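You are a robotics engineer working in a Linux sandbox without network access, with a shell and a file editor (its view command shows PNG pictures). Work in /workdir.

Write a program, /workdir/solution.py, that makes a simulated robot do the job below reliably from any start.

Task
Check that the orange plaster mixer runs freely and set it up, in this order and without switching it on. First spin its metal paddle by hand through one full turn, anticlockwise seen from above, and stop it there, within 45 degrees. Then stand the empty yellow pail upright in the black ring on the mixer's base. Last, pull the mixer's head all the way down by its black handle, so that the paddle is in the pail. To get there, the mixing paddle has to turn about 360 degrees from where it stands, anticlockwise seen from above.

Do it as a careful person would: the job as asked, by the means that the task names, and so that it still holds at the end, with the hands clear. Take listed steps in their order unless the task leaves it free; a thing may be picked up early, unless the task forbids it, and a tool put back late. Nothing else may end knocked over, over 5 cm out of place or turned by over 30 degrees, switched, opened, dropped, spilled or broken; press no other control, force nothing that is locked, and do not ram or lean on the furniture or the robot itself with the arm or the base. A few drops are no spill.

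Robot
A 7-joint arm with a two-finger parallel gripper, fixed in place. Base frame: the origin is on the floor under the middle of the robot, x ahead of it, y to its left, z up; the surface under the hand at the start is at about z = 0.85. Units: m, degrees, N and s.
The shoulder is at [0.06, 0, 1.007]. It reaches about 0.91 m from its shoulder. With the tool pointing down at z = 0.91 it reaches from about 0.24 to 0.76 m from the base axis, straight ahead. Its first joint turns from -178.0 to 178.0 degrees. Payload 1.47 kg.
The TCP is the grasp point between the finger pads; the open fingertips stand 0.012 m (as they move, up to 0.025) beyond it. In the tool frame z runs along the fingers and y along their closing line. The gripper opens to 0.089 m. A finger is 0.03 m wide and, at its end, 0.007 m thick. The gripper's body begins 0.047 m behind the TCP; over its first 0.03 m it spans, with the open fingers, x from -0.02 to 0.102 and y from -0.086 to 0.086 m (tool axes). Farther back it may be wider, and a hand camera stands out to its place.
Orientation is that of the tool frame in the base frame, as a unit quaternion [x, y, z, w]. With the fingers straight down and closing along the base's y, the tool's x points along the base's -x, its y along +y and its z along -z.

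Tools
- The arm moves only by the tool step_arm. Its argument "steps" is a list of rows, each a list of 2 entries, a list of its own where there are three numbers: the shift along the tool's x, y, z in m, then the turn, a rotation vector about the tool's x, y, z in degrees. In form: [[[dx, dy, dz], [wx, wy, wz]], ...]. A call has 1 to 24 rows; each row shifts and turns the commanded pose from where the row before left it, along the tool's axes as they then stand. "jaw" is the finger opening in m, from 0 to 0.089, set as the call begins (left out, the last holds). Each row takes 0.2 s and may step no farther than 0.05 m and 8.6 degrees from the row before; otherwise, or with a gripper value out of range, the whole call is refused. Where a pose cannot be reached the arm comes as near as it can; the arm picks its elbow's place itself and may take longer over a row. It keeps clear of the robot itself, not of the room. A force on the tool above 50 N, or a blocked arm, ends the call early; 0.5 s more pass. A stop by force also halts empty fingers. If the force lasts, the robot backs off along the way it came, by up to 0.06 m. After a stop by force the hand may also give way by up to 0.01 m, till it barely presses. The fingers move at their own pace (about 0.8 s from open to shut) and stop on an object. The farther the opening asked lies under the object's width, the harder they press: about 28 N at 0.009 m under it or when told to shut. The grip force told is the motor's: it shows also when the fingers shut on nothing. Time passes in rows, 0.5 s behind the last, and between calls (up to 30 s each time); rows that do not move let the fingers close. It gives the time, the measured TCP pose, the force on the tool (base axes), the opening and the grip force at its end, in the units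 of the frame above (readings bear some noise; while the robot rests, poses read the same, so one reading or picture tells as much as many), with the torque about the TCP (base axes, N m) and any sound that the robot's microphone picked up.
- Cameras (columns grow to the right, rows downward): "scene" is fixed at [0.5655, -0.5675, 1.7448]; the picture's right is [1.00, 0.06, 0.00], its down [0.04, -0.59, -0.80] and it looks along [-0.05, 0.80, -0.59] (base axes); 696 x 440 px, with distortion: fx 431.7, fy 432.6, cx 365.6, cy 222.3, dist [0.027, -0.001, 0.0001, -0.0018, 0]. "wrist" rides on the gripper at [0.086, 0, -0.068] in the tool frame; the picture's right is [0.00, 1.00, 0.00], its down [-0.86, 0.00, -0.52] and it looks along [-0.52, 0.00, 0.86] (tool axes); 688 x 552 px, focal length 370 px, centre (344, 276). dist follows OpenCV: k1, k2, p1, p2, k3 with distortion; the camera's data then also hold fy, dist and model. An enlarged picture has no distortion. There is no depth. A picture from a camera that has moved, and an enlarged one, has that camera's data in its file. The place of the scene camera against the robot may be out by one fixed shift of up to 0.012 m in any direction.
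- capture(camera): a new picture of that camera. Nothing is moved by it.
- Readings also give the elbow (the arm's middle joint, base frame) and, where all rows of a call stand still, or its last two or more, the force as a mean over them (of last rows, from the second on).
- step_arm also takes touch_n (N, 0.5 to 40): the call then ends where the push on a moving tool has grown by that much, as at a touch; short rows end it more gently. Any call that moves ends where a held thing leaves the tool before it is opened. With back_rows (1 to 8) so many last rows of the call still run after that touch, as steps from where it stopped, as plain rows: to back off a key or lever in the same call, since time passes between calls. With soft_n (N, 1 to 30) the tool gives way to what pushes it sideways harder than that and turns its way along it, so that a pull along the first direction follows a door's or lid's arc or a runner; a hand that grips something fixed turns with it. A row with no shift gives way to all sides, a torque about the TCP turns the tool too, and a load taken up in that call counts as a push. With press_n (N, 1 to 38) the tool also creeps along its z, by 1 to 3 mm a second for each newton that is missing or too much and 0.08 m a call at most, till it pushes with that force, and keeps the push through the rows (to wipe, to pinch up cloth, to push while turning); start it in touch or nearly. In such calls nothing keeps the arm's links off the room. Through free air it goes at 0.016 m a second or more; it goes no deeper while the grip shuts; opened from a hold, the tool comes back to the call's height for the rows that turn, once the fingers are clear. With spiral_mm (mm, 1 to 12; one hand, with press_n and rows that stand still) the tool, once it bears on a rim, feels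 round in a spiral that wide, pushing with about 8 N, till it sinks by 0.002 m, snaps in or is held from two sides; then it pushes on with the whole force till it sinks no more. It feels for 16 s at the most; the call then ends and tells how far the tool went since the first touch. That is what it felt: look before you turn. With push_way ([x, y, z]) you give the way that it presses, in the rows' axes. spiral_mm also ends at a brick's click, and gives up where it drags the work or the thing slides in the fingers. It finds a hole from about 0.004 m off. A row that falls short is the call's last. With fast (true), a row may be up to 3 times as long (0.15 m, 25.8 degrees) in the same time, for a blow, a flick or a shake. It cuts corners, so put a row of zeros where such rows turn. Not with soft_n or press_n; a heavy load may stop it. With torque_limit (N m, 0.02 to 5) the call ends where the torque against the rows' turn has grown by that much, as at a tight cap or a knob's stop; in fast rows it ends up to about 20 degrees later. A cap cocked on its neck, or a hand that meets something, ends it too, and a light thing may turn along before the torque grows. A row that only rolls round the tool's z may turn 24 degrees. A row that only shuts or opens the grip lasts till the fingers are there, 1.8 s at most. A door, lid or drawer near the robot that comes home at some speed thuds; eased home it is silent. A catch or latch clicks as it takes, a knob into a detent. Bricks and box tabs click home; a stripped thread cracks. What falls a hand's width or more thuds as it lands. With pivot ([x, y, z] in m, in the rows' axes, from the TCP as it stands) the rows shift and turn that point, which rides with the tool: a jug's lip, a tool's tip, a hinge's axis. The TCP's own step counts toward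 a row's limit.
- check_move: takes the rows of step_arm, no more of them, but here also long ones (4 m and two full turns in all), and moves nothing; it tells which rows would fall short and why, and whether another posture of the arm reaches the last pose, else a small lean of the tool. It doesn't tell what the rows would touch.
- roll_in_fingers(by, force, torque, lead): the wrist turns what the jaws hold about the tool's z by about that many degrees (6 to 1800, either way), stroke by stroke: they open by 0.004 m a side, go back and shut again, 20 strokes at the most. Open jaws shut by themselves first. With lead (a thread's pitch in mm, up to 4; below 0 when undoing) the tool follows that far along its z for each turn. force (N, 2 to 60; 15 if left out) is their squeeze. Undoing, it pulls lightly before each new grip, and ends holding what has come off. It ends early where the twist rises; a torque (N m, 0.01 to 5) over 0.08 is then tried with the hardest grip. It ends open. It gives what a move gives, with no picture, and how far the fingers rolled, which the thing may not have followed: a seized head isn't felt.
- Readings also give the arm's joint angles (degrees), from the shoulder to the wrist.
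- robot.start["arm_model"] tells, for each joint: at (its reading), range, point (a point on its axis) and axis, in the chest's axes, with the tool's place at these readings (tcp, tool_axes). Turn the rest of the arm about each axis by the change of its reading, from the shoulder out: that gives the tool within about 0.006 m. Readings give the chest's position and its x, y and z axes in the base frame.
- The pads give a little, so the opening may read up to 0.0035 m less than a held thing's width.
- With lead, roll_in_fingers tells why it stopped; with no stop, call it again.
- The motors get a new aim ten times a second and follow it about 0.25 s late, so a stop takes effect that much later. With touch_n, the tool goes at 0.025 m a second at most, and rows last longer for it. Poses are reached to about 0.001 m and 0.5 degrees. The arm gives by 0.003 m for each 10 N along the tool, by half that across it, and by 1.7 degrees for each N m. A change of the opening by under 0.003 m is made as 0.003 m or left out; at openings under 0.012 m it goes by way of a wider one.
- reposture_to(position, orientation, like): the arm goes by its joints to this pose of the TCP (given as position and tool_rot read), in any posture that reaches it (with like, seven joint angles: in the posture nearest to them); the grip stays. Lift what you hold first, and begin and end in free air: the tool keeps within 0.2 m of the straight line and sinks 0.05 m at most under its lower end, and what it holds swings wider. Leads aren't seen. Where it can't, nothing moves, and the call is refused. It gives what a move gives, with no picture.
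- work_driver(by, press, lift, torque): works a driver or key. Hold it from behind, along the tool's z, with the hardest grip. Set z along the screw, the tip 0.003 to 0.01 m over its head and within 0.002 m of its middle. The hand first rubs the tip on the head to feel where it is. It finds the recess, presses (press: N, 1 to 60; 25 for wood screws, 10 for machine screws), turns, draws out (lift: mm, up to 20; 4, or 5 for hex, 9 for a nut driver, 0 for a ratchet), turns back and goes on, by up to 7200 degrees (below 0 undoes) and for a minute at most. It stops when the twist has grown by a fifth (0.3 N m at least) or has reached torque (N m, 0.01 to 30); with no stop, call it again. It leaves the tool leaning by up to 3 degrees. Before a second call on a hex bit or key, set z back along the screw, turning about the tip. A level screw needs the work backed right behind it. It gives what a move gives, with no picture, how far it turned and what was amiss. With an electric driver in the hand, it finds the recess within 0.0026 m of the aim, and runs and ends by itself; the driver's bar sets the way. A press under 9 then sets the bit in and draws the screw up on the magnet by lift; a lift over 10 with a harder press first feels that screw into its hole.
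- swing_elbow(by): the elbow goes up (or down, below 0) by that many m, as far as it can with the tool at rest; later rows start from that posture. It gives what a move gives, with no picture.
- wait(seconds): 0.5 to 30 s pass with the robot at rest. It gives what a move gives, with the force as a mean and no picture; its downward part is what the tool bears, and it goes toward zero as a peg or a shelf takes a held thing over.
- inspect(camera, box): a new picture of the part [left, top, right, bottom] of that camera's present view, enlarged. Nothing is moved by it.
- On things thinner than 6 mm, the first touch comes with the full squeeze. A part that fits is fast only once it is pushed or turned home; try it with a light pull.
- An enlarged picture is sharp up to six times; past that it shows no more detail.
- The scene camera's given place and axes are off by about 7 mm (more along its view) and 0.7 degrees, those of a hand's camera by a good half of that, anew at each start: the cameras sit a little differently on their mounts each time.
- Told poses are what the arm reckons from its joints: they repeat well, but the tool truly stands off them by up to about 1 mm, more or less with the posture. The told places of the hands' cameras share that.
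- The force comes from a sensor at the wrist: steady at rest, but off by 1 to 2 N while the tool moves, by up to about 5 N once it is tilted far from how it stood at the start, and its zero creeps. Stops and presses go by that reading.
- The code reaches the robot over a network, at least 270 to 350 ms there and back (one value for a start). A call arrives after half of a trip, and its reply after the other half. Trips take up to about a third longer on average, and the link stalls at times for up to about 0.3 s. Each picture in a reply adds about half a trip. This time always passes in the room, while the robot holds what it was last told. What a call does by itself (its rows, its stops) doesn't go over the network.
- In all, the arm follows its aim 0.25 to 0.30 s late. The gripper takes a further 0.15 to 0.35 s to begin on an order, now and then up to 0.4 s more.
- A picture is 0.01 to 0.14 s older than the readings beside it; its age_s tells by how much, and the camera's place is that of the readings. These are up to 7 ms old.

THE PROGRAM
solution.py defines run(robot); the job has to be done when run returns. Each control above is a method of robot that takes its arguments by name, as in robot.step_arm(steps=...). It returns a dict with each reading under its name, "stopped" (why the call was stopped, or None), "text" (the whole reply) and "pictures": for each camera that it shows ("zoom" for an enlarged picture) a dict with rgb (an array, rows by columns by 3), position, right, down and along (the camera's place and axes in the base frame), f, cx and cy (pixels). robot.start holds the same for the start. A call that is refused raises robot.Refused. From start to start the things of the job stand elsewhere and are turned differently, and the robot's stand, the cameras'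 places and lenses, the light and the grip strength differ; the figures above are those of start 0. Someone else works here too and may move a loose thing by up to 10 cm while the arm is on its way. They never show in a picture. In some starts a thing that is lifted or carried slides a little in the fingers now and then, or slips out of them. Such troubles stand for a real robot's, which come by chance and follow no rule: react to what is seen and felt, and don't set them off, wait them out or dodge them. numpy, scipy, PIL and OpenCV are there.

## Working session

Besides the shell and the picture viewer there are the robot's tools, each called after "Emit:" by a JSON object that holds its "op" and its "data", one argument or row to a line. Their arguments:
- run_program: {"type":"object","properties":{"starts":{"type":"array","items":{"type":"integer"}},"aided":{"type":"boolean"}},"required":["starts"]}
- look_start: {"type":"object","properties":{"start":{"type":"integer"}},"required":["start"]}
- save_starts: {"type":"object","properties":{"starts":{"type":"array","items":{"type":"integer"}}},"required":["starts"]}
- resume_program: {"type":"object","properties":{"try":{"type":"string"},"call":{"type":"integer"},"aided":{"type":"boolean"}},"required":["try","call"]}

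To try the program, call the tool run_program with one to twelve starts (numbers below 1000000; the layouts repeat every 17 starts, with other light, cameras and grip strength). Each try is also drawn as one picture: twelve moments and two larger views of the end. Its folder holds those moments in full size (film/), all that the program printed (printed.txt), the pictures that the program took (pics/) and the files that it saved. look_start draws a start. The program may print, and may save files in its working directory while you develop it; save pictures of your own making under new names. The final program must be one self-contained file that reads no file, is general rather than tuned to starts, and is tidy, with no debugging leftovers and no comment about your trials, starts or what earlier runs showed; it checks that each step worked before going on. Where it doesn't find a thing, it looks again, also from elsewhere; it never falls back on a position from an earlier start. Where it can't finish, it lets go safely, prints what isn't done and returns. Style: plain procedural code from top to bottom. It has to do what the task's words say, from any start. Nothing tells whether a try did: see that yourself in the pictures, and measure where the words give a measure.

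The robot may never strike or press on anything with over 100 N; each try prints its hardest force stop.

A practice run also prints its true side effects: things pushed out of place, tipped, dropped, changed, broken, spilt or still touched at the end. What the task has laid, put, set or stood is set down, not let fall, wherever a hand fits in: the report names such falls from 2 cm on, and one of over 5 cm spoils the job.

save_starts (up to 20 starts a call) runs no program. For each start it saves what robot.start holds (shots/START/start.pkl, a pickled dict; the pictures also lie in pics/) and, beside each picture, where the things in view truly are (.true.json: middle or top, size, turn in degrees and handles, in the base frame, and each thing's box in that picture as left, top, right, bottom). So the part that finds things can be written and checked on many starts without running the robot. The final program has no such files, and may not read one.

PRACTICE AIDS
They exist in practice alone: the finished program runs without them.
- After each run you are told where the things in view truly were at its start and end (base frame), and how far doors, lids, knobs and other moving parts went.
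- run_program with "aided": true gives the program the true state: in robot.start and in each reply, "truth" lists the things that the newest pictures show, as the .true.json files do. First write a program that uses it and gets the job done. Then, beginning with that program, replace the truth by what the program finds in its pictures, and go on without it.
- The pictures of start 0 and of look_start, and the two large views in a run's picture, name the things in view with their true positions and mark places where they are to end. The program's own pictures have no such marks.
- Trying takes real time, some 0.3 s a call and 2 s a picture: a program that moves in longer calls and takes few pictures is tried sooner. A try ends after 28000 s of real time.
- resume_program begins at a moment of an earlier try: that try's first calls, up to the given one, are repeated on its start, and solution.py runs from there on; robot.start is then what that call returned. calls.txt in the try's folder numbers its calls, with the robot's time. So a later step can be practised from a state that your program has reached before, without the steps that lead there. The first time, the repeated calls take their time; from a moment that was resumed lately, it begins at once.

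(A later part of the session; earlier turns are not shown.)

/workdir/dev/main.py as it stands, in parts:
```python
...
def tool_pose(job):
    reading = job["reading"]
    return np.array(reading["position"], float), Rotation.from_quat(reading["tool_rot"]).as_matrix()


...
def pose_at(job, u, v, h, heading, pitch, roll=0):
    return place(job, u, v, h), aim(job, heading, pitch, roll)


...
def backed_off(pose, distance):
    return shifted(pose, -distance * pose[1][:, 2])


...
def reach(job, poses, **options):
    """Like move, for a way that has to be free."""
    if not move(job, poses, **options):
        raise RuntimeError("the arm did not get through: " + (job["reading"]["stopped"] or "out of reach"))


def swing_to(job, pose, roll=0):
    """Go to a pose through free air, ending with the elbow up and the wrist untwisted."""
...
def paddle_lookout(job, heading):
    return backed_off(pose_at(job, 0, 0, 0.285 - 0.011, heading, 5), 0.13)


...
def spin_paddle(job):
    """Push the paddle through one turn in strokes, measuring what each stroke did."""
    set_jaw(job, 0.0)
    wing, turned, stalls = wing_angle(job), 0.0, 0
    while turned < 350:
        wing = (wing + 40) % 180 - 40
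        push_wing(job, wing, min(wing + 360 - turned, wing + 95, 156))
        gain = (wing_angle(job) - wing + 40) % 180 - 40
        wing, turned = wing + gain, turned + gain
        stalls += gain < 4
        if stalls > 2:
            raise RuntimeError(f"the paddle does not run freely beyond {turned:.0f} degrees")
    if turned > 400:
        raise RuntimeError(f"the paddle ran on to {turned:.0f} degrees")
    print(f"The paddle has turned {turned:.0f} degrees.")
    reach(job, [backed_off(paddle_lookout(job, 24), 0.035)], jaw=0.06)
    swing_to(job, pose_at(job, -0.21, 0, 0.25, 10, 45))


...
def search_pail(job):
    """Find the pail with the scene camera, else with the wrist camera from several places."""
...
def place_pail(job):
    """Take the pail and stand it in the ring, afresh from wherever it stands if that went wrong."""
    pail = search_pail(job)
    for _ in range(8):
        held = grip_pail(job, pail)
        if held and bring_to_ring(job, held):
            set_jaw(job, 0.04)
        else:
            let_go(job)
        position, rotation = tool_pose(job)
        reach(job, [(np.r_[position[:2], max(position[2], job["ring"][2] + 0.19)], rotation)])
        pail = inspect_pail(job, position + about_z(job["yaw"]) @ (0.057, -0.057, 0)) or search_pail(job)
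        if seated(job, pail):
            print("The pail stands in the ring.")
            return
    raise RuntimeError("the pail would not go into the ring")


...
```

Emit:
{"op": "run_program", "data": {
  "starts": [15,9,5,8,14,2,10],
  "aided": true
}}

```text
start 15: the program ran to its end; ended at 80 s after 40 calls; force stops 0; side effects: none; picture: runs/015_start15/film.png
truly, at the start (base frame, m): mixing paddle middle [0.474, 0.544, 1.192], turned to 0.0 degrees (shut 0.0, open 360.0); mixing pail middle [0.127, 0.647, 0.925], turned 73.0 degrees; mixer base top [0.474, 0.544, 0.87], turned -45.0 degrees; mixer head middle [0.488, 0.558, 1.38], slid to 0.24 (shut 0.0, open 0.24)
truly, at the end (base frame, m): mixing paddle middle [0.474, 0.544, 1.192], turned to 359.2 degrees (shut 0.0, open 360.0); mixing pail middle [0.127, 0.647, 0.925], turned 73.0 degrees; mixer base top [0.474, 0.544, 0.87], turned -45.0 degrees; mixer head middle [0.488, 0.558, 1.38], slid to 0.24 (shut 0.0, open 0.24); mixer switch middle [0.467, 0.389, 0.881], turned to -0.0 degrees (shut 0.0, open 50.0)
truly, parts that move: mixing paddle turns from 0 (shut) to 360 (open) degrees: 0 at the start, 0 to 359.2 on the way, 359.2 at the end; mixer head slides from 0 (shut) to 240 (open) mm: 240 at the start, 240 to 240 on the way, 240 at the end; mixer switch turns from 0 (shut) to 50 (open) degrees: -0 at the start, -0 to -0 on the way, -0 at the end
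The paddle has turned 359 degrees.

start 9: the program ran to its end; ended at 87 s after 40 calls; force stops 0; side effects: none; picture: runs/015_start9/film.png
truly, at the start (base frame, m): mixing paddle middle [0.72, 0.1, 1.192], turned to 0.0 degrees (shut 0.0, open 360.0); mixing pail middle [0.577, 0.415, 0.925], turned 105.0 degrees; mixer base top [0.72, 0.1, 0.87], turned -90.0 degrees; mixer head middle [0.74, 0.1, 1.38], slid to 0.24 (shut 0.0, open 0.24); mixer switch middle [0.605, -0.005, 0.881], turned to -0.0 degrees (shut 0.0, open 50.0)
truly, at the end (base frame, m): mixing paddle middle [0.72, 0.1, 1.192], turned to 358.8 degrees (shut 0.0, open 360.0); mixing pail middle [0.577, 0.415, 0.925], turned 105.0 degrees; mixer base top [0.72, 0.1, 0.87], turned -90.0 degrees; mixer head middle [0.74, 0.1, 1.38], slid to 0.24 (shut 0.0, open 0.24); mixer switch middle [0.605, -0.005, 0.881], turned to -0.0 degrees (shut 0.0, open 50.0); measuring jug middle [0.85, 0.314, 0.922], turned 110.0 degrees
truly, parts that move: mixing paddle turns from 0 (shut) to 360 (open) degrees: 0 at the start, 0 to 358.8 on the way, 358.8 at the end; mixer head slides from 0 (shut) to 240 (open) mm: 240 at the start, 240 to 240 on the way, 240 at the end; mixer switch turns from 0 (shut) to 50 (open) degrees: -0 at the start, -0 to -0 on the way, -0 at the end
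The paddle has turned 359 degrees.

start 5: the program ran to its end; ended at 81 s after 40 calls; force stops 0; side effects: none; picture: runs/015_start5/film.png
truly, at the start (base frame, m): mixing paddle middle [0.72, 0.05, 1.192], turned to 0.0 degrees (shut 0.0, open 360.0); mixing pail middle [0.651, 0.322, 0.925], turned -71.0 degrees; mixer base top [0.72, 0.05, 0.87], turned -90.0 degrees; mixer head middle [0.74, 0.05, 1.38], slid to 0.24 (shut 0.0, open 0.24); mixer switch middle [0.605, -0.055, 0.881], turned to -0.0 degrees (shut 0.0, open 50.0)
truly, at the end (base frame, m): mixing paddle middle [0.72, 0.05, 1.192], turned to 360.2 degrees (shut 0.0, open 360.0); mixing pail middle [0.651, 0.322, 0.925], turned -71.0 degrees; mixer base top [0.72, 0.05, 0.87], turned -90.0 degrees; mixer head middle [0.74, 0.05, 1.38], slid to 0.24 (shut 0.0, open 0.24); mixer switch middle [0.605, -0.055, 0.881], turned to -0.0 degrees (shut 0.0, open 50.0)
truly, parts that move: mixing paddle turns from 0 (shut) to 360 (open) degrees: 0 at the start, 0 to 360.2 on the way, 360.2 at the end; mixer head slides from 0 (shut) to 240 (open) mm: 240 at the start, 240 to 240 on the way, 240 at the end; mixer switch turns from 0 (shut) to 50 (open) degrees: -0 at the start, -0 to -0 on the way, -0 at the end
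The paddle has turned 360 degrees.

start 8: the program ran to its end; ended at 82 s after 40 calls; force stops 0; side effects: none; picture: runs/015_start8/film.png
truly, at the start (base frame, m): mixing paddle middle [0.62, 0.1, 1.192], turned to 0.0 degrees (shut 0.0, open 360.0); mixing pail middle [0.55, 0.401, 0.925], turned 176.0 degrees; mixer base top [0.62, 0.1, 0.87], turned -90.0 degrees; mixer head middle [0.64, 0.1, 1.38], slid to 0.24 (shut 0.0, open 0.24); mixer switch middle [0.505, -0.005, 0.881], turned to -0.0 degrees (shut 0.0, open 50.0)
truly, at the end (base frame, m): mixing paddle middle [0.62, 0.1, 1.192], turned to 361.8 degrees (shut 0.0, open 360.0); mixing pail middle [0.55, 0.401, 0.925], turned 176.0 degrees; mixer base top [0.62, 0.1, 0.87], turned -90.0 degrees; mixer head middle [0.64, 0.1, 1.38], slid to 0.24 (shut 0.0, open 0.24); mixer switch middle [0.505, -0.005, 0.881], turned to -0.0 degrees (shut 0.0, open 50.0)
truly, parts that move: mixing paddle turns from 0 (shut) to 360 (open) degrees: 0 at the start, 0 to 361.8 on the way, 361.8 at the end; mixer head slides from 0 (shut) to 240 (open) mm: 240 at the start, 240 to 240 on the way, 240 at the end; mixer switch turns from 0 (shut) to 50 (open) degrees: -0 at the start, -0 to -0 on the way, -0 at the end
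The paddle has turned 360 degrees.

start 14: the program ran to its end; ended at 81 s after 40 calls; force stops 0; side effects: none; picture: runs/015_start14/film.png
truly, at the start (base frame, m): mixing paddle middle [0.62, 0.05, 1.192], turned to 0.0 degrees (shut 0.0, open 360.0); mixing pail middle [0.453, 0.336, 0.925], turned 80.0 degrees; mixer base top [0.62, 0.05, 0.87], turned -90.0 degrees; mixer head middle [0.64, 0.05, 1.38], slid to 0.24 (shut 0.0, open 0.24); mixer switch middle [0.505, -0.055, 0.881], turned to -0.0 degrees (shut 0.0, open 50.0)
truly, at the end (base frame, m): mixing paddle middle [0.62, 0.05, 1.192], turned to 358.8 degrees (shut 0.0, open 360.0); mixing pail middle [0.453, 0.336, 0.925], turned 80.0 degrees; mixer base top [0.62, 0.05, 0.87], turned -90.0 degrees; mixer head middle [0.64, 0.05, 1.38], slid to 0.24 (shut 0.0, open 0.24); mixer switch middle [0.505, -0.055, 0.881], turned to -0.0 degrees (shut 0.0, open 50.0)
truly, parts that move: mixing paddle turns from 0 (shut) to 360 (open) degrees: 0 at the start, 0 to 358.8 on the way, 358.8 at the end; mixer head slides from 0 (shut) to 240 (open) mm: 240 at the start, 240 to 240 on the way, 240 at the end; mixer switch turns from 0 (shut) to 50 (open) degrees: -0 at the start, -0 to -0 on the way, -0 at the end
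The paddle has turned 359 degrees.

start 2: the program ran to its end; ended at 79 s after 40 calls; force stops 0; side effects: none; picture: runs/015_start2/film.png
truly, at the start (base frame, m): mixing paddle middle [0.438, 0.438, 1.192], turned to 0.0 degrees (shut 0.0, open 360.0); mixing pail middle [0.116, 0.445, 0.925], turned 106.0 degrees; mixer base top [0.438, 0.438, 0.87], turned -45.0 degrees; mixer head middle [0.452, 0.452, 1.38], slid to 0.24 (shut 0.0, open 0.24); mixer switch middle [0.431, 0.283, 0.881], turned to -0.0 degrees (shut 0.0, open 50.0)
truly, at the end (base frame, m): mixing paddle middle [0.438, 0.438, 1.192], turned to 359.9 degrees (shut 0.0, open 360.0); mixing pail middle [0.116, 0.445, 0.925], turned 106.0 degrees; mixer base top [0.438, 0.438, 0.87], turned -45.0 degrees; mixer head middle [0.452, 0.452, 1.38], slid to 0.24 (shut 0.0, open 0.24); mixer switch middle [0.431, 0.283, 0.881], turned to -0.0 degrees (shut 0.0, open 50.0)
truly, parts that move: mixing paddle turns from 0 (shut) to 360 (open) degrees: 0 at the start, 0 to 359.9 on the way, 359.9 at the end; mixer head slides from 0 (shut) to 240 (open) mm: 240 at the start, 240 to 240 on the way, 240 at the end; mixer switch turns from 0 (shut) to 50 (open) degrees: -0 at the start, -0 to -0 on the way, -0 at the end
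The paddle has turned 360 degrees.

start 10: the program ran to its end; ended at 81 s after 40 calls; force stops 0; side effects: none; picture: runs/015_start10/film.png
truly, at the start (base frame, m): mixing paddle middle [0.67, 0.0, 1.192], turned to 0.0 degrees (shut 0.0, open 360.0); mixing pail middle [0.526, 0.267, 0.925], turned -24.0 degrees; mixer base top [0.67, 0.0, 0.87], turned -90.0 degrees; mixer head middle [0.69, 0.0, 1.38], slid to 0.24 (shut 0.0, open 0.24); mixer switch middle [0.555, -0.105, 0.881], turned to -0.0 degrees (shut 0.0, open 50.0)
truly, at the end (base frame, m): mixing paddle middle [0.67, 0.0, 1.192], turned to 360.0 degrees (shut 0.0, open 360.0); mixing pail middle [0.526, 0.267, 0.925], turned -24.0 degrees; mixer base top [0.67, 0.0, 0.87], turned -90.0 degrees; mixer head middle [0.69, 0.0, 1.38], slid to 0.24 (shut 0.0, open 0.24); mixer switch middle [0.555, -0.105, 0.881], turned to -0.0 degrees (shut 0.0, open 50.0)
truly, parts that move: mixing paddle turns from 0 (shut) to 360 (open) degrees: 0 at the start, 0 to 360 on the way, 360 at the end; mixer head slides from 0 (shut) to 240 (open) mm: 240 at the start, 240 to 240 on the way, 240 at the end; mixer switch turns from 0 (shut) to 50 (open) degrees: -0 at the start, -0 to -0 on the way, -0 at the end
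The paddle has turned 360 degrees.
```

```bash
cd /workdir && for d in runs/015*; do echo == $d; grep -E "survey|swing|wing_angle|spin_paddle<<" $d/trace.txt | sed -n '4,17p' | sed -E 's/.*\] (\[[-0-9, ]*\]) .*/\1/' | tr '\n' ' '; echo; grep CAL $d/trace.txt; done; cd dev; python bulge.py '015*'
```

```text
== runs/015_start10
[41, -13, -42, 126, 25, 43, -63] [-12, 4, -31, 128, -80, -75, 48] [-8, -1, -28, 134, -72, -64, 44] [-11, -1, -25, 134, -72, -65, 44] [-16, -2, -20, 135, -72, -64, 44] [-19, -1, -17, 134, -72, -65, 43] [-22, -1, -13, 135, -71, -65, 43] [-23, -1, -12, 134, -72, -65, 44] [-26, -4, -15, 137, -76, -67, 45] [-8, -47, 4, 149, 23, 35, -28] 
CAL [ 6.694e-01 -4.000e-04  8.700e-01] 0.0 [-0.6 -0.4  0. ] [ 0.9  2.3 -1.9  1.7  2.7  2.4]
== runs/015_start14
[57, -32, -50, 136, -4, 38, -39] [-24, -6, -16, 139, -83, -73, 46] [-21, -12, -12, 147, -72, -63, 42] [-23, -12, -11, 146, -72, -64, 42] [-30, -12, -4, 146, -72, -65, 43] [-34, -12, 0, 146, -72, -66, 44] [-42, -12, 7, 146, -72, -66, 44] [-41, -12, 7, 146, -72, -67, 44] [-44, -16, 3, 148, -77, -70, 46] [7, -59, -2, 155, 5, 39, -9] 
CAL [0.6189 0.0505 0.8708] 2.0 [-1.1  0.5  0.8] [ 2.5  2.8 -5.7 -7.8 -6.1  9.6]
== runs/015_start15
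[60, 3, -8, 112, 34, 41, -60] [-27, 6, 50, 130, -68, -58, 40] [-23, 3, 52, 132, -54, -51, 34] [-52, 14, 86, 134, -52, -43, 23] [-95, -4, 123, 132, -54, -55, 38] [-104, -3, 131, 132, -54, -54, 37] [-111, -2, 139, 132, -54, -54, 37] [-113, -3, 141, 132, -54, -54, 37] [-113, 4, 138, 137, -58, -53, 36] [67, -30, -10, 140, -14, 26, 12] 
CAL [0.4733 0.5446 0.8702] 45.0 [-0.7  0.6  0.2] [ 0.7 -2.   4.1  0.8  7.7  8.7]
== runs/015_start2
[101, -25, -50, 132, 5, 37, -45] [6, -4, -1, 138, -80, -72, 46] [10, -10, 3, 144, -69, -64, 43] [7, -10, 5, 145, -69, -64, 42] [0, -10, 11, 144, -69, -65, 43] [-2, -10, 14, 144, -69, -66, 43] [-9, -10, 20, 144, -68, -67, 44] [-12, -11, 23, 144, -68, -67, 44] [-14, -14, 19, 146, -74, -72, 47] [48, -55, 1, 154, 9, 36, -11] 
CAL [0.4382 0.4383 0.8698] 45.5 [ 0.2  0.3 -0.2] [-1.5  1.6  2.5 -6.8  4.5 -2.4]
== runs/015_start5
[36, 1, -35, 114, 36, 44, -65] [-66, 7, 37, 126, -75, -62, 44] [-63, 3, 40, 132, -62, -56, 39] [-75, 3, 52, 132, -62, -55, 38] [-132, -8, 104, 130, -61, -63, 45] [-138, -5, 112, 131, -61, -61, 43] [-151, -3, 126, 131, -62, -59, 42] [-148, -4, 122, 131, -61, -60, 42] [-147, 5, 120, 136, -67, -57, 40] [-6, -36, 11, 143, 21, 28, -19] 
CAL [0.7199 0.0501 0.8692] 0.0 [-0.1  0.1 -0.8] [ 1.6  2.7  7.  -3.   7.2 -3.5]
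== runs/015_start8
[60, -27, -46, 136, -2, 33, -32] [-3, -17, -27, 150, -75, -59, 41] [-1, -21, -19, 155, -59, -51, 32] [-7, -20, -14, 155, -59, -52, 34] [-21, -20, -1, 154, -59, -55, 38] [-26, -20, 3, 154, -60, -57, 40] [-37, -20, 13, 153, -60, -60, 42] [-41, -21, 16, 153, -60, -61, 42] [-43, -25, 11, 156, -67, -65, 46] [16, -56, 2, 154, -6, 37, 12] 
CAL [0.62   0.0994 0.8689] -0.5 [ 0.  -0.6 -1.1] [ 2.4  4.9 -2.9 -2.2 -9.9  1.1]
== runs/015_start9
[17, 1, -8, 116, 32, 39, -56] [-78, 0, 55, 134, -65, -60, 41] [-74, -4, 57, 137, -52, -54, 36] [-110, 19, 104, 142, -42, -40, 11] [-140, 4, 126, 138, -50, -50, 30] [-142, 4, 128, 138, -50, -50, 30] [-144, 4, 131, 138, -50, -49, 30] [-144, 4, 130, 138, -50, -50, 30] [-149, 12, 133, 144, -54, -47, 28] [25, -34, -10, 142, -20, 27, 19] 
CAL [0.7197 0.0998 0.8696] -1.0 [-0.3 -0.2 -0.4] [ 3.3  3.5  5.4  1.8  1.5 -3.4]
015_start10
  tip: umax -0.203 rmin 0.203 h 0.23..0.34 v -0.01..0.11| cam umax -0.189 hmax 0.42 | elbow zmin 1.23
  tip: umax -0.084 rmin 0.135 h 0.24..0.35 v -0.15..0.00| cam umax -0.145 hmax 0.46 | elbow zmin 1.25
015_start14
  tip: umax -0.203 rmin 0.203 h 0.23..0.34 v -0.00..0.06| cam umax -0.189 hmax 0.42 | elbow zmin 1.19
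  tip: umax -0.080 rmin 0.122 h 0.24..0.34 v -0.11..0.00| cam umax -0.141 hmax 0.45 | elbow zmin 1.20
015_start15
  tip: umax -0.211 rmin 0.212 h 0.23..0.34 v -0.29..-0.02| cam umax -0.193 hmax 0.42 | elbow zmin 1.27
  tip: umax -0.086 rmin 0.103 h 0.15..0.29 v -0.06..0.00| cam umax -0.107 hmax 0.40 | elbow zmin 1.29
015_start2
  tip: umax -0.181 rmin 0.181 h 0.23..0.34 v -0.15..0.01| cam umax -0.161 hmax 0.42 | elbow zmin 1.24
  tip: umax -0.078 rmin 0.116 h 0.24..0.34 v -0.11..-0.00| cam umax -0.139 hmax 0.45 | elbow zmin 1.22
015_start5
  tip: umax -0.206 rmin 0.206 h 0.24..0.34 v -0.00..0.04| cam umax -0.192 hmax 0.42 | elbow zmin 1.25
  tip: umax -0.064 rmin 0.109 h 0.17..0.29 v -0.11..0.01| cam umax -0.086 hmax 0.40 | elbow zmin 1.27
015_start8
  tip: umax -0.205 rmin 0.205 h 0.24..0.34 v -0.00..0.02| cam umax -0.191 hmax 0.42 | elbow zmin 1.21
  tip: umax -0.088 rmin 0.115 h 0.24..0.32 v -0.07..0.00| cam umax -0.145 hmax 0.43 | elbow zmin 1.21
015_start9
  tip: umax -0.202 rmin 0.202 h 0.23..0.34 v -0.01..0.04| cam umax -0.187 hmax 0.42 | elbow zmin 1.26
  tip: umax -0.099 rmin 0.108 h 0.09..0.28 v -0.06..0.01| cam umax -0.105 hmax 0.39 | elbow zmin 1.28
```

```bash
cd /workdir && python - <<'E'
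s=open('dev/main.py').read()
old='''    reach(job, [backed_off(paddle_lookout(job, 24), 0.035)], jaw=0.06)
    swing_to(job, pose_at(job, -0.21, 0, 0.25, 10, 45))
'''
assert old in s
s=s.replace(old,'')
old='''    pail = search_pail(job)
    for _ in range(8):
'''
new='''    reach(job, [backed_off(tool_pose(job), 0.03), pose_at(job, -0.23, 0.23, 0.31, 55, 5)], jaw=0.06)
    swing_to(job, pose_at(job, -0.23, 0.23, 0.29, 35, 45))
    reach(job, [pose_at(job, -0.21, 0, 0.25, 10, 45)])
    pail = search_pail(job)
    for _ in range(8):
'''
assert old in s
s=s.replace(old,new)
open('dev/main.py','w').write(s)
E
cat dev/main.py dev/tail.py > solution.py; python -c "import solution"
```

```text
(no output)
```

Emit:
{"op": "run_program", "data": {
  "starts": [32,26,22,25,31,19],
  "aided": true
}}

```text
start 32: the program ran to its end; ended at 147 s after 78 calls; force stops 0; side effects: none; picture: runs/016_start32/film.png
truly, at the start (base frame, m): mixing paddle middle [0.474, 0.544, 1.192], turned to 0.0 degrees (shut 0.0, open 360.0); mixing pail middle [0.127, 0.647, 0.925], turned 73.0 degrees; mixer base top [0.474, 0.544, 0.87], turned -45.0 degrees; mixer head middle [0.488, 0.558, 1.38], slid to 0.24 (shut 0.0, open 0.24)
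truly, at the end (base frame, m): mixing paddle middle [0.474, 0.544, 0.952], turned to 359.9 degrees (shut 0.0, open 360.0); mixing pail middle [0.474, 0.544, 0.945], turned 77.0 degrees; mixer head middle [0.488, 0.558, 1.14], slid to 0.0 (shut 0.0, open 0.24); mixer switch middle [0.467, 0.389, 0.881], turned to -0.0 degrees (shut 0.0, open 50.0)
truly, parts that move: mixing paddle turns from 0 (shut) to 360 (open) degrees: 0 at the start, 0 to 359.9 on the way, 359.9 at the end; mixer head slides from 0 (shut) to 240 (open) mm: 240 at the start, 0 to 240 on the way, 0 at the end; mixer switch turns from 0 (shut) to 50 (open) degrees: -0 at the start, -0 to -0 on the way, -0 at the end; kitchen scale tare button slides from 0 (shut) to 2 (open) mm: -0 at the start, -0 to -0 on the way, -0 at the end
The paddle has turned 360 degrees.
The pail stands in the ring.
The head is all the way down.

start 26: the program ran to its end; ended at 147 s after 78 calls; force stops 0; side effects: none; picture: runs/016_start26/film.png
truly, at the start (base frame, m): mixing paddle middle [0.72, 0.1, 1.192], turned to 0.0 degrees (shut 0.0, open 360.0); mixing pail middle [0.577, 0.415, 0.925], turned 105.0 degrees; mixer base top [0.72, 0.1, 0.87], turned -90.0 degrees; mixer head middle [0.74, 0.1, 1.38], slid to 0.24 (shut 0.0, open 0.24); mixer switch middle [0.605, -0.005, 0.881], turned to -0.0 degrees (shut 0.0, open 50.0)
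truly, at the end (base frame, m): mixing paddle middle [0.72, 0.1, 0.952], turned to 358.5 degrees (shut 0.0, open 360.0); mixing pail middle [0.72, 0.1, 0.945], turned 113.0 degrees; mixer head middle [0.74, 0.1, 1.14], slid to 0.0 (shut 0.0, open 0.24); mixer switch middle [0.605, -0.005, 0.881], turned to -0.0 degrees (shut 0.0, open 50.0); measuring jug middle [0.85, 0.314, 0.922], turned 110.0 degrees
truly, parts that move: mixing paddle turns from 0 (shut) to 360 (open) degrees: 0 at the start, 0 to 358.5 on the way, 358.5 at the end; mixer head slides from 0 (shut) to 240 (open) mm: 240 at the start, 0 to 240 on the way, 0 at the end; mixer switch turns from 0 (shut) to 50 (open) degrees: -0 at the start, -0 to -0 on the way, -0 at the end; kitchen scale tare button slides from 0 (shut) to 2 (open) mm: -0 at the start, -0 to -0 on the way, -0 at the end
The paddle has turned 359 degrees.
The pail stands in the ring.
The head is all the way down.

start 22: the program ran to its end; ended at 148 s after 78 calls; force stops 0; side effects: none; picture: runs/016_start22/film.png
truly, at the start (base frame, m): mixing paddle middle [0.72, 0.05, 1.192], turned to 0.0 degrees (shut 0.0, open 360.0); mixing pail middle [0.651, 0.322, 0.925], turned -71.0 degrees; mixer base top [0.72, 0.05, 0.87], turned -90.0 degrees; mixer head middle [0.74, 0.05, 1.38], slid to 0.24 (shut 0.0, open 0.24); mixer switch middle [0.605, -0.055, 0.881], turned to -0.0 degrees (shut 0.0, open 50.0)
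truly, at the end (base frame, m): mixing paddle middle [0.72, 0.05, 0.952], turned to 361.8 degrees (shut 0.0, open 360.0); mixing pail middle [0.72, 0.05, 0.945], turned -66.0 degrees; mixer head middle [0.74, 0.05, 1.14], slid to 0.0 (shut 0.0, open 0.24); mixer switch middle [0.605, -0.055, 0.881], turned to -0.0 degrees (shut 0.0, open 50.0)
truly, parts that move: mixing paddle turns from 0 (shut) to 360 (open) degrees: 0 at the start, 0 to 361.8 on the way, 361.8 at the end; mixer head slides from 0 (shut) to 240 (open) mm: 240 at the start, 0 to 240 on the way, 0 at the end; mixer switch turns from 0 (shut) to 50 (open) degrees: -0 at the start, -0 to -0 on the way, -0 at the end; kitchen scale tare button slides from 0 (shut) to 2 (open) mm: -0 at the start, -0 to -0 on the way, -0 at the end
The paddle has turned 361 degrees.
The pail stands in the ring.
The head is all the way down.

start 25: the program ran to its end; ended at 144 s after 78 calls; force stops 0; side effects: none; picture: runs/016_start25/film.png
truly, at the start (base frame, m): mixing paddle middle [0.62, 0.1, 1.192], turned to 0.0 degrees (shut 0.0, open 360.0); mixing pail middle [0.55, 0.401, 0.925], turned 176.0 degrees; mixer base top [0.62, 0.1, 0.87], turned -90.0 degrees; mixer head middle [0.64, 0.1, 1.38], slid to 0.24 (shut 0.0, open 0.24); mixer switch middle [0.505, -0.005, 0.881], turned to -0.0 degrees (shut 0.0, open 50.0)
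truly, at the end (base frame, m): mixing paddle middle [0.62, 0.1, 0.952], turned to 360.5 degrees (shut 0.0, open 360.0); mixing pail middle [0.62, 0.099, 0.945], turned -179.0 degrees; mixer head middle [0.64, 0.1, 1.14], slid to 0.0 (shut 0.0, open 0.24); mixer switch middle [0.505, -0.005, 0.881], turned to -0.0 degrees (shut 0.0, open 50.0)
truly, parts that move: mixing paddle turns from 0 (shut) to 360 (open) degrees: 0 at the start, 0 to 360.5 on the way, 360.5 at the end; mixer head slides from 0 (shut) to 240 (open) mm: 240 at the start, 0 to 240 on the way, 0 at the end; mixer switch turns from 0 (shut) to 50 (open) degrees: -0 at the start, -0 to -0 on the way, -0 at the end; kitchen scale tare button slides from 0 (shut) to 2 (open) mm: -0 at the start, -0 to -0 on the way, -0 at the end
The paddle has turned 361 degrees.
The pail stands in the ring.
The head is all the way down.

start 31: the program ran to its end; ended at 141 s after 73 calls; force stops 0; side effects: none; picture: runs/016_start31/film.png
truly, at the start (base frame, m): mixing paddle middle [0.62, 0.05, 1.192], turned to 0.0 degrees (shut 0.0, open 360.0); mixing pail middle [0.453, 0.336, 0.925], turned 80.0 degrees; mixer base top [0.62, 0.05, 0.87], turned -90.0 degrees; mixer head middle [0.64, 0.05, 1.38], slid to 0.24 (shut 0.0, open 0.24); mixer switch middle [0.505, -0.055, 0.881], turned to -0.0 degrees (shut 0.0, open 50.0)
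truly, at the end (base frame, m): mixing paddle middle [0.62, 0.05, 0.952], turned to 350.1 degrees (shut 0.0, open 360.0); mixing pail middle [0.62, 0.05, 0.945], turned 82.0 degrees; mixer head middle [0.64, 0.05, 1.14], slid to 0.0 (shut 0.0, open 0.24); mixer switch middle [0.505, -0.055, 0.881], turned to -0.0 degrees (shut 0.0, open 50.0)
truly, parts that move: mixing paddle turns from 0 (shut) to 360 (open) degrees: 0 at the start, 0 to 350.1 on the way, 350.1 at the end; mixer head slides from 0 (shut) to 240 (open) mm: 240 at the start, 0 to 240 on the way, 0 at the end; mixer switch turns from 0 (shut) to 50 (open) degrees: -0 at the start, -0 to -0 on the way, -0 at the end; kitchen scale tare button slides from 0 (shut) to 2 (open) mm: -0 at the start, -0 to -0 on the way, -0 at the end
The paddle has turned 351 degrees.
The pail stands in the ring.
The head is all the way down.

start 19: the program ran to its end; ended at 147 s after 80 calls; force stops 0; side effects: none; picture: runs/016_start19/film.png
truly, at the start (base frame, m): mixing paddle middle [0.438, 0.438, 1.192], turned to 0.0 degrees (shut 0.0, open 360.0); mixing pail middle [0.116, 0.445, 0.925], turned 106.0 degrees; mixer base top [0.438, 0.438, 0.87], turned -45.0 degrees; mixer head middle [0.452, 0.452, 1.38], slid to 0.24 (shut 0.0, open 0.24); mixer switch middle [0.431, 0.283, 0.881], turned to -0.0 degrees (shut 0.0, open 50.0)
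truly, at the end (base frame, m): mixing paddle middle [0.438, 0.438, 0.952], turned to 361.9 degrees (shut 0.0, open 360.0); mixing pail middle [0.439, 0.438, 0.945], turned 105.0 degrees; mixer head middle [0.452, 0.452, 1.14], slid to 0.0 (shut 0.0, open 0.24); mixer switch middle [0.431, 0.283, 0.881], turned to -0.0 degrees (shut 0.0, open 50.0)
truly, parts that move: mixing paddle turns from 0 (shut) to 360 (open) degrees: 0 at the start, 0 to 361.9 on the way, 361.9 at the end; mixer head slides from 0 (shut) to 240 (open) mm: 240 at the start, 0 to 240 on the way, 0 at the end; mixer switch turns from 0 (shut) to 50 (open) degrees: -0 at the start, -0 to -0 on the way, -0 at the end; kitchen scale tare button slides from 0 (shut) to 2 (open) mm: -0 at the start, -0 to -0 on the way, -0 at the end
The paddle has turned 362 degrees.
The pail stands in the ring.
The head is all the way down.
```

```bash
cd /workdir && for d in runs/016*; do echo == $d; grep -E -B1 -A1 "swing" $d/trace.txt | grep -v "^--" | sed -E 's/.*\] (\[[-0-9, ]*\]) .*/\1/' | tr '\n' ' '; echo; grep CAL $d/trace.txt; done; cd dev; python bulge.py '016*'
```

```text
== runs/016_start19
[66, -36, -23, 100, -14, 113, -138] [54, -52, 3, 152, -14, 37, 22] [22, -32, 43, 142, -26, 32, 68] [20, -26, 26, 149, -67, -68, 54] [88, -40, -4, 140, -6, 35, 6] [66, -56, -15, 153, -16, 38, 5] [53, -59, -1, 152, -7, 42, 9] [48, -53, 2, 122, -1, 59, 94] [47, -35, 3, 100, 0, 63, 92] 
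CAL [0.4386 0.4383 0.87  ] 47.0 [ 0.6  0.3 -0. ] [ 0.9 -2.  -2.2 -5.1 -0.8  1.5]
== runs/016_start22
[96, -42, -42, 90, -31, 119, -134] [19, -38, -13, 144, -24, 30, 21] [-5, -4, 28, 121, -54, 45, 88] [-133, 8, 144, 137, -62, -49, 39] [33, -21, 0, 127, 1, 29, -1] [15, -35, -7, 143, -7, 26, 3] [-4, -40, 12, 143, 2, 32, 7] [2, -38, 6, 115, -5, 52, 101] [0, -20, 7, 90, -6, 59, 100] 
CAL [0.7207 0.0481 0.8694] -1.5 [ 0.7 -1.9 -0.6] [-2.7 -2.6 -0.1 -2.7 -6.3 -2.8]
== runs/016_start25
[75, -39, -24, 101, -17, 115, -131] [16, -53, 6, 152, -16, 40, 30] [-19, -28, 49, 135, -30, 43, 81] [92, -48, -47, 138, -150, 9, 117] [35, -31, 11, 134, -6, 33, 16] [19, -56, 0, 154, -11, 37, 16] [1, -61, 18, 151, 5, 45, 14] [15, -51, 8, 119, -14, 64, 114] [12, -34, 7, 98, -14, 66, 111] 
CAL [0.62   0.0993 0.8693] -1.0 [ 0.  -0.7 -0.7] [-0.8  0.   6.3 13.6 -3.8  1. ]
== runs/016_start26
[99, -39, -43, 90, -29, 117, -131] [6, -35, 9, 142, -13, 29, 26] [-28, 2, 58, 115, -57, 52, 93] [-127, 6, 146, 135, -52, -46, 34] [31, -16, 6, 123, -2, 29, 6] [15, -33, -2, 142, -8, 26, 10] [-3, -38, 17, 141, -1, 33, 17] [4, -37, 10, 113, -9, 53, 109] [2, -18, 11, 88, -10, 60, 106] 
CAL [0.7199 0.0996 0.8695] -1.0 [-0.1 -0.4 -0.5] [ 0.1  5.5  2.1  1.7 -7.9 -0.3]
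== runs/016_start31
[90, -49, -28, 101, -24, 122, -122] [11, -59, 0, 155, -11, 40, 16] [-17, -32, 40, 142, -30, 35, 73] [-21, -29, 24, 152, -65, -65, 55] [41, -40, 0, 140, -6, 35, 9] [21, -59, -12, 155, -16, 40, 7] [11, -63, 1, 153, -9, 45, 14] [8, -55, 3, 122, -6, 62, 100] [6, -37, 2, 101, -6, 64, 98] 
CAL [0.6216 0.0505 0.869 ] 1.0 [ 1.6  0.5 -1. ] [-2.4 -4.   7.8 -3.5  9.6  7.2]
== runs/016_start32
[52, -38, -26, 100, -18, 114, -157] [47, -31, 9, 140, -8, 26, 17] [13, 3, 61, 114, -59, 51, 92] [-80, 3, 141, 132, -57, -48, 39] [78, -16, 3, 122, 1, 28, 0] [60, -30, -3, 140, -6, 25, 6] [48, -34, 10, 139, -7, 31, 17] [51, -34, 8, 112, -9, 51, 106] [48, -16, 9, 86, -9, 59, 104] 
CAL [0.4737 0.5442 0.8695] 45.0 [-0.3  0.2 -0.5] [-3.4 -2.  -0.4 -0.8  1.7  1.1]
016_start19
  tip: umax -0.190 rmin 0.191 h 0.24..0.34 v -0.14..0.02| cam umax -0.171 hmax 0.42 | elbow zmin 1.23
  tip: umax -0.134 rmin 0.257 h 0.28..0.37 v 0.22..0.25| cam umax -0.182 hmax 0.48 | elbow zmin 1.27
  tip: umax -0.213 rmin 0.213 h 0.26..0.45 v -0.01..-0.00| cam umax -0.201 hmax 0.49 | elbow zmin 1.20
016_start22
  tip: umax -0.204 rmin 0.206 h 0.24..0.34 v -0.03..0.02| cam umax -0.190 hmax 0.42 | elbow zmin 1.25
  tip: umax -0.124 rmin 0.268 h 0.18..0.30 v 0.23..0.25| cam umax -0.150 hmax 0.41 | elbow zmin 1.30
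  tip: umax -0.215 rmin 0.215 h 0.25..0.44 v 0.00..0.01| cam umax -0.203 hmax 0.49 | elbow zmin 1.26
016_start25
  tip: umax -0.193 rmin 0.193 h 0.23..0.34 v -0.00..0.03| cam umax -0.178 hmax 0.42 | elbow zmin 1.23
  tip: umax -0.193 rmin 0.290 h 0.27..0.38 v 0.22..0.25| cam umax -0.208 hmax 0.50 | elbow zmin 1.23
  tip: umax -0.216 rmin 0.216 h 0.25..0.45 v -0.00..0.02| cam umax -0.202 hmax 0.50 | elbow zmin 1.19
016_start26
  tip: umax -0.205 rmin 0.205 h 0.24..0.35 v -0.01..0.04| cam umax -0.193 hmax 0.42 | elbow zmin 1.26
  tip: umax -0.138 rmin 0.278 h 0.20..0.32 v 0.23..0.25| cam umax -0.163 hmax 0.42 | elbow zmin 1.30
  tip: umax -0.214 rmin 0.214 h 0.25..0.45 v -0.01..0.01| cam umax -0.200 hmax 0.50 | elbow zmin 1.27
016_start31
  tip: umax -0.199 rmin 0.199 h 0.24..0.34 v 0.00..0.06| cam umax -0.185 hmax 0.42 | elbow zmin 1.20
  tip: umax -0.133 rmin 0.256 h 0.28..0.36 v 0.22..0.24| cam umax -0.179 hmax 0.47 | elbow zmin 1.27
  tip: umax -0.216 rmin 0.216 h 0.26..0.45 v 0.00..0.00| cam umax -0.205 hmax 0.50 | elbow zmin 1.19
016_start32
  tip: umax -0.198 rmin 0.199 h 0.24..0.34 v -0.29..-0.01| cam umax -0.185 hmax 0.42 | elbow zmin 1.27
  tip: umax -0.137 rmin 0.280 h 0.23..0.31 v 0.24..0.25| cam umax -0.172 hmax 0.41 | elbow zmin 1.30
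  tip: umax -0.213 rmin 0.213 h 0.25..0.45 v 0.00..0.01| cam umax -0.201 hmax 0.50 | elbow zmin 1.28
```

```bash
cd /workdir && cut -c1-200 runs/016_start25/trace.txt | head -38; grep -n "push_wing\|wing_angle" runs/016_start22/trace.txt | cut -c1-130
```

```text
   move survey_mixer<<module> 1.8 True [-0.3308 -0.0004  0.36  ] [75, -39, -24, 101, -17, 115, -131] [-0.1, 0.2, 0.3] 0.0888 0.1  
   swing 6.0  [-2.097e-01  2.000e-04  2.503e-01] [16, -53, 6, 152, -16, 40, 30] [0.2, -0.7, 0.4] 0.0888 0.0  
   move survey_mixer<<module> 8.3 True [-0.1199  0.0705  0.1801] [-19, -28, 49, 135, -30, 43, 81] [0.1, -0.4, 0.7] 0.0888 0.0  
   move survey_mixer<<module> 11.6 True [-0.0952  0.0295  0.1702] [54, -28, -40, 138, 0, 33, -32] [0.5, 0.0, 0.2] 0.0888 0.1  
   move survey_mixer<<module> 17.6 True [-0.1355 -0.0803  0.2838] [54, -64, -63, 143, -138, -8, 84] [0.9, -1.0, -0.1] 0.0888 0.1  
CAL [0.62   0.0993 0.8693] -1.0 [ 0.  -0.7 -0.7] [-0.8  0.   6.3 13.6 -3.8  1. ]
   jaw 21.9 0.0 [-0.1455 -0.0847  0.2848] [54, -64, -63, 143, -138, -8, 84] [0.9, -1.0, 0.1] 0.0 20.7  
   move wing_angle<wing_angle 23.1 True [-0.1189 -0.0532  0.2861] [62, -66, -60, 145, -138, 9, 86] [1.1, -1.4, -0.2] 0.0 20.9  
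WING 91.0 90.0
   move push_wing<spin_paddle 24.7 True [-0.1037 -0.0407  0.2904] [64, -63, -55, 147, -137, 21, 92] [0.8, -1.0, 0.1] 0.0 21.0  
   move push_wing<spin_paddle 30.3 True [ 0.0116 -0.034   0.2928] [92, -60, -78, 118, -144, 6, 86] [0.9, -1.6, -0.1] 0.0 21.2  
   move push_wing<spin_paddle 31.7 True [-0.0418 -0.0619  0.2981] [78, -60, -72, 127, -141, 2, 85] [0.8, -1.3, -0.2] 0.0 21.8  
   move wing_angle<wing_angle 33.0 True [-0.1182 -0.0524  0.2853] [61, -64, -59, 145, -141, 8, 91] [0.7, -1.2, 0.0] 0.0 20.9  
WING 157.0 155.8
   move push_wing<spin_paddle 35.1 True [-0.1048  0.0348  0.2912] [71, -53, -44, 149, -132, 40, 104] [0.8, -0.6, 0.2] 0.0 20.7  
   move push_wing<spin_paddle 41.8 True [-0.0398 -0.0371  0.2917] [76, -55, -64, 134, -146, 20, 100] [0.6, -1.0, -0.5] 0.0 21.1  
   move push_wing<spin_paddle 43.0 True [-0.098  -0.0546  0.2979] [61, -59, -55, 143, -141, 15, 97] [1.0, -1.2, 0.0] 0.0 20.6  
   move wing_angle<wing_angle 44.1 True [-0.1174 -0.0534  0.2855] [60, -63, -59, 144, -143, 6, 94] [1.0, -1.1, -0.2] 0.0 21.0  
WING 73.0 72.4
   move push_wing<spin_paddle 45.9 True [-0.1044 -0.0301  0.2914] [61, -58, -50, 147, -139, 22, 100] [1.2, -1.2, 0.1] 0.0 20.6  
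   move push_wing<spin_paddle 51.6 True [ 0.0112 -0.0339  0.2918] [92, -56, -77, 117, -152, 4, 98] [0.2, -1.3, -0.1] 0.0 21.1  
   move push_wing<spin_paddle 53.0 True [-0.0416 -0.0608  0.2968] [78, -58, -71, 126, -150, 1, 96] [0.9, -1.4, -0.1] 0.0 20.9  
   move wing_angle<wing_angle 54.3 True [-0.1185 -0.0534  0.2851] [59, -61, -57, 143, -147, 5, 100] [0.7, -1.0, 0.1] 0.0 20.8  
WING 154.0 154.8
   move push_wing<spin_paddle 56.3 True [-0.1046  0.0361  0.2924] [64, -48, -40, 148, -133, 35, 110] [0.6, -1.3, -0.6] 0.0 21.1  
   move push_wing<spin_paddle 63.1 True [-0.0418 -0.0361  0.2921] [72, -49, -61, 134, -151, 17, 111] [0.8, -0.9, -0.1] 0.0 20.8  
   move push_wing<spin_paddle 64.3 True [-0.0994 -0.0531  0.2971] [56, -54, -51, 142, -147, 13, 109] [0.8, -1.0, -0.1] 0.0 20.9  
   move wing_angle<wing_angle 65.3 True [-0.1181 -0.0533  0.2862] [58, -60, -56, 142, -152, 5, 106] [0.7, -1.5, 0.3] 0.0 21.2  
WING 72.0 70.69999999999999
   move push_wing<spin_paddle 67.1 True [-0.1039 -0.0301  0.2909] [56, -52, -47, 145, -143, 18, 109] [0.6, -0.9, -0.2] 0.0 21.0  
   move push_wing<spin_paddle 71.2 True [-0.0292 -0.0428  0.292 ] [76, -50, -65, 130, -155, 13, 112] [0.9, -1.1, -0.2] 0.0 21.3  
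   move push_wing<spin_paddle 72.4 True [-0.0857 -0.0628  0.2973] [60, -54, -56, 138, -152, 8, 110] [0.9, -1.3, 0.2] 0.0 20.5  
   move wing_angle<wing_angle 73.5 True [-0.1181 -0.0521  0.285 ] [58, -59, -56, 142, -154, 5, 109] [1.3, -1.0, -0.4] 0.0 20.9  
WING 92.0 90.5
   move place_pail<<module> 76.7 True [-0.2312  0.23    0.3109] [92, -48, -47, 138, -150, 9, 117] [0.9, -0.9, -0.7] 0.06 0.1  
   swing 80.5  [-0.2299  0.2299  0.29  ] [35, -31, 11, 134, -6, 33, 16] [0.7, -0.7, -0.3] 0.06 0.1  
   move place_pail<<module> 82.6 True [-0.2104  0.0003  0.2493] [19, -56, 0, 154, -11, 37, 16] [0.5, -0.6, 0.1] 0.06 0.1  
SPOT [-0.085  0.279 -0.02 ] 0.69
8:   move wing_angle<wing_angle 21.9 True [-0.118  -0.0526  0.285 ] [-74, 2, 51, 133, -60, -55, 38] [-0.5, -0.6, 0.9] 0.0 22.8  
10:   move push_wing<spin_paddle 23.7 True [-0.104  -0.0411  0.2915] [-71, -5, 54, 137, -45, -51, 34] [-0.7, -0.9, 0.9] 0.0 22.9  
11:   move push_wing<spin_paddle 29.3 True [ 0.011  -0.0334  0.2923] [-65, 39, 65, 106, -67, -25, 24] [-0.7, -1.1, 0.9] 0.0 22.5  
12:   move push_wing<spin_paddle 30.6 True [-0.0412 -0.0614  0.2972] [-81, 34, 73, 115, -73, -29, 30] [-0.3, -1.0, 0.3] 0.0 22.7  
13:   move wing_angle<wing_angle 32.6 True [-0.1187 -0.0531  0.2864] [-108, 9, 88, 134, -60, -50, 33] [-0.6, -0.6, 0.6] 0.0 22.5  
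15:   move push_wing<spin_paddle 34.8 True [-0.1045  0.0338  0.2916] [-130, 8, 142, 143, 7, -42, -10] [-0.6, -1.0, 0.9] 0.0 22.7  
16:   move push_wing<spin_paddle 42.3 True [-0.0408 -0.0352  0.2911] [-149, -12, 132, 123, -44, -51, 39] [-0.6, -0.8, 0.3] 0.0 22.
17:   move push_wing<spin_paddle 43.6 True [-0.0978 -0.0527  0.2961] [-145, 2, 128, 135, -47, -47, 31] [-0.4, -1.1, 0.1] 0.0 22.0 
18:   move wing_angle<wing_angle 44.6 True [-0.1183 -0.053   0.285 ] [-147, -1, 123, 133, -60, -57, 39] [-0.4, -0.8, 0.2] 0.0 21.9
20:   move push_wing<spin_paddle 46.6 True [-0.1049 -0.0305  0.292 ] [-141, 7, 132, 141, -32, -44, 16] [-0.6, -0.9, 0.8] 0.0 22.5 
21:   move push_wing<spin_paddle 52.4 True [ 0.0116 -0.0341  0.2909] [-161, -32, 131, 96, -56, -64, 64] [-0.7, -1.4, 1.1] 0.0 22.4
22:   move push_wing<spin_paddle 53.8 True [-0.0411 -0.0617  0.2962] [-158, -24, 126, 108, -60, -68, 59] [-0.5, -0.8, 0.7] 0.0 22.
23:   move wing_angle<wing_angle 55.2 True [-0.1192 -0.053   0.2848] [-145, -2, 121, 133, -60, -58, 40] [-0.5, -0.9, 0.8] 0.0 22.6
25:   move push_wing<spin_paddle 57.4 True [-0.104   0.0353  0.292 ] [-136, 8, 148, 143, 7, -42, -9] [-0.7, -1.0, 0.1] 0.0 22.4  
26:   move push_wing<spin_paddle 64.0 True [-0.0397 -0.038   0.2916] [-151, -12, 133, 122, -45, -51, 40] [-0.6, -0.8, 0.4] 0.0 22.
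27:   move push_wing<spin_paddle 66.0 True [-0.0972 -0.0562  0.2973] [-147, 2, 129, 134, -48, -48, 31] [-0.3, -0.8, 0.4] 0.0 22.4 
28:   move wing_angle<wing_angle 67.1 True [-0.1182 -0.0523  0.2846] [-148, -1, 125, 133, -60, -56, 39] [-0.8, -0.8, 0.5] 0.0 22.8
30:   move push_wing<spin_paddle 69.1 True [-0.1043 -0.0323  0.2928] [-142, 7, 133, 141, -34, -44, 18] [-0.6, -0.7, 0.1] 0.0 22.7 
31:   move push_wing<spin_paddle 73.1 True [-0.0285 -0.0435  0.2907] [-154, -17, 132, 116, -51, -54, 47] [-0.8, -1.0, 0.3] 0.0 22.
32:   move push_wing<spin_paddle 74.4 True [-0.0853 -0.0641  0.2966] [-147, -5, 124, 128, -55, -54, 41] [-0.3, -0.8, 0.5] 0.0 22.9
33:   move wing_angle<wing_angle 75.5 True [-0.1179 -0.052   0.2854] [-146, -2, 122, 133, -60, -57, 40] [-0.4, -1.0, 0.5] 0.0 23.2
```

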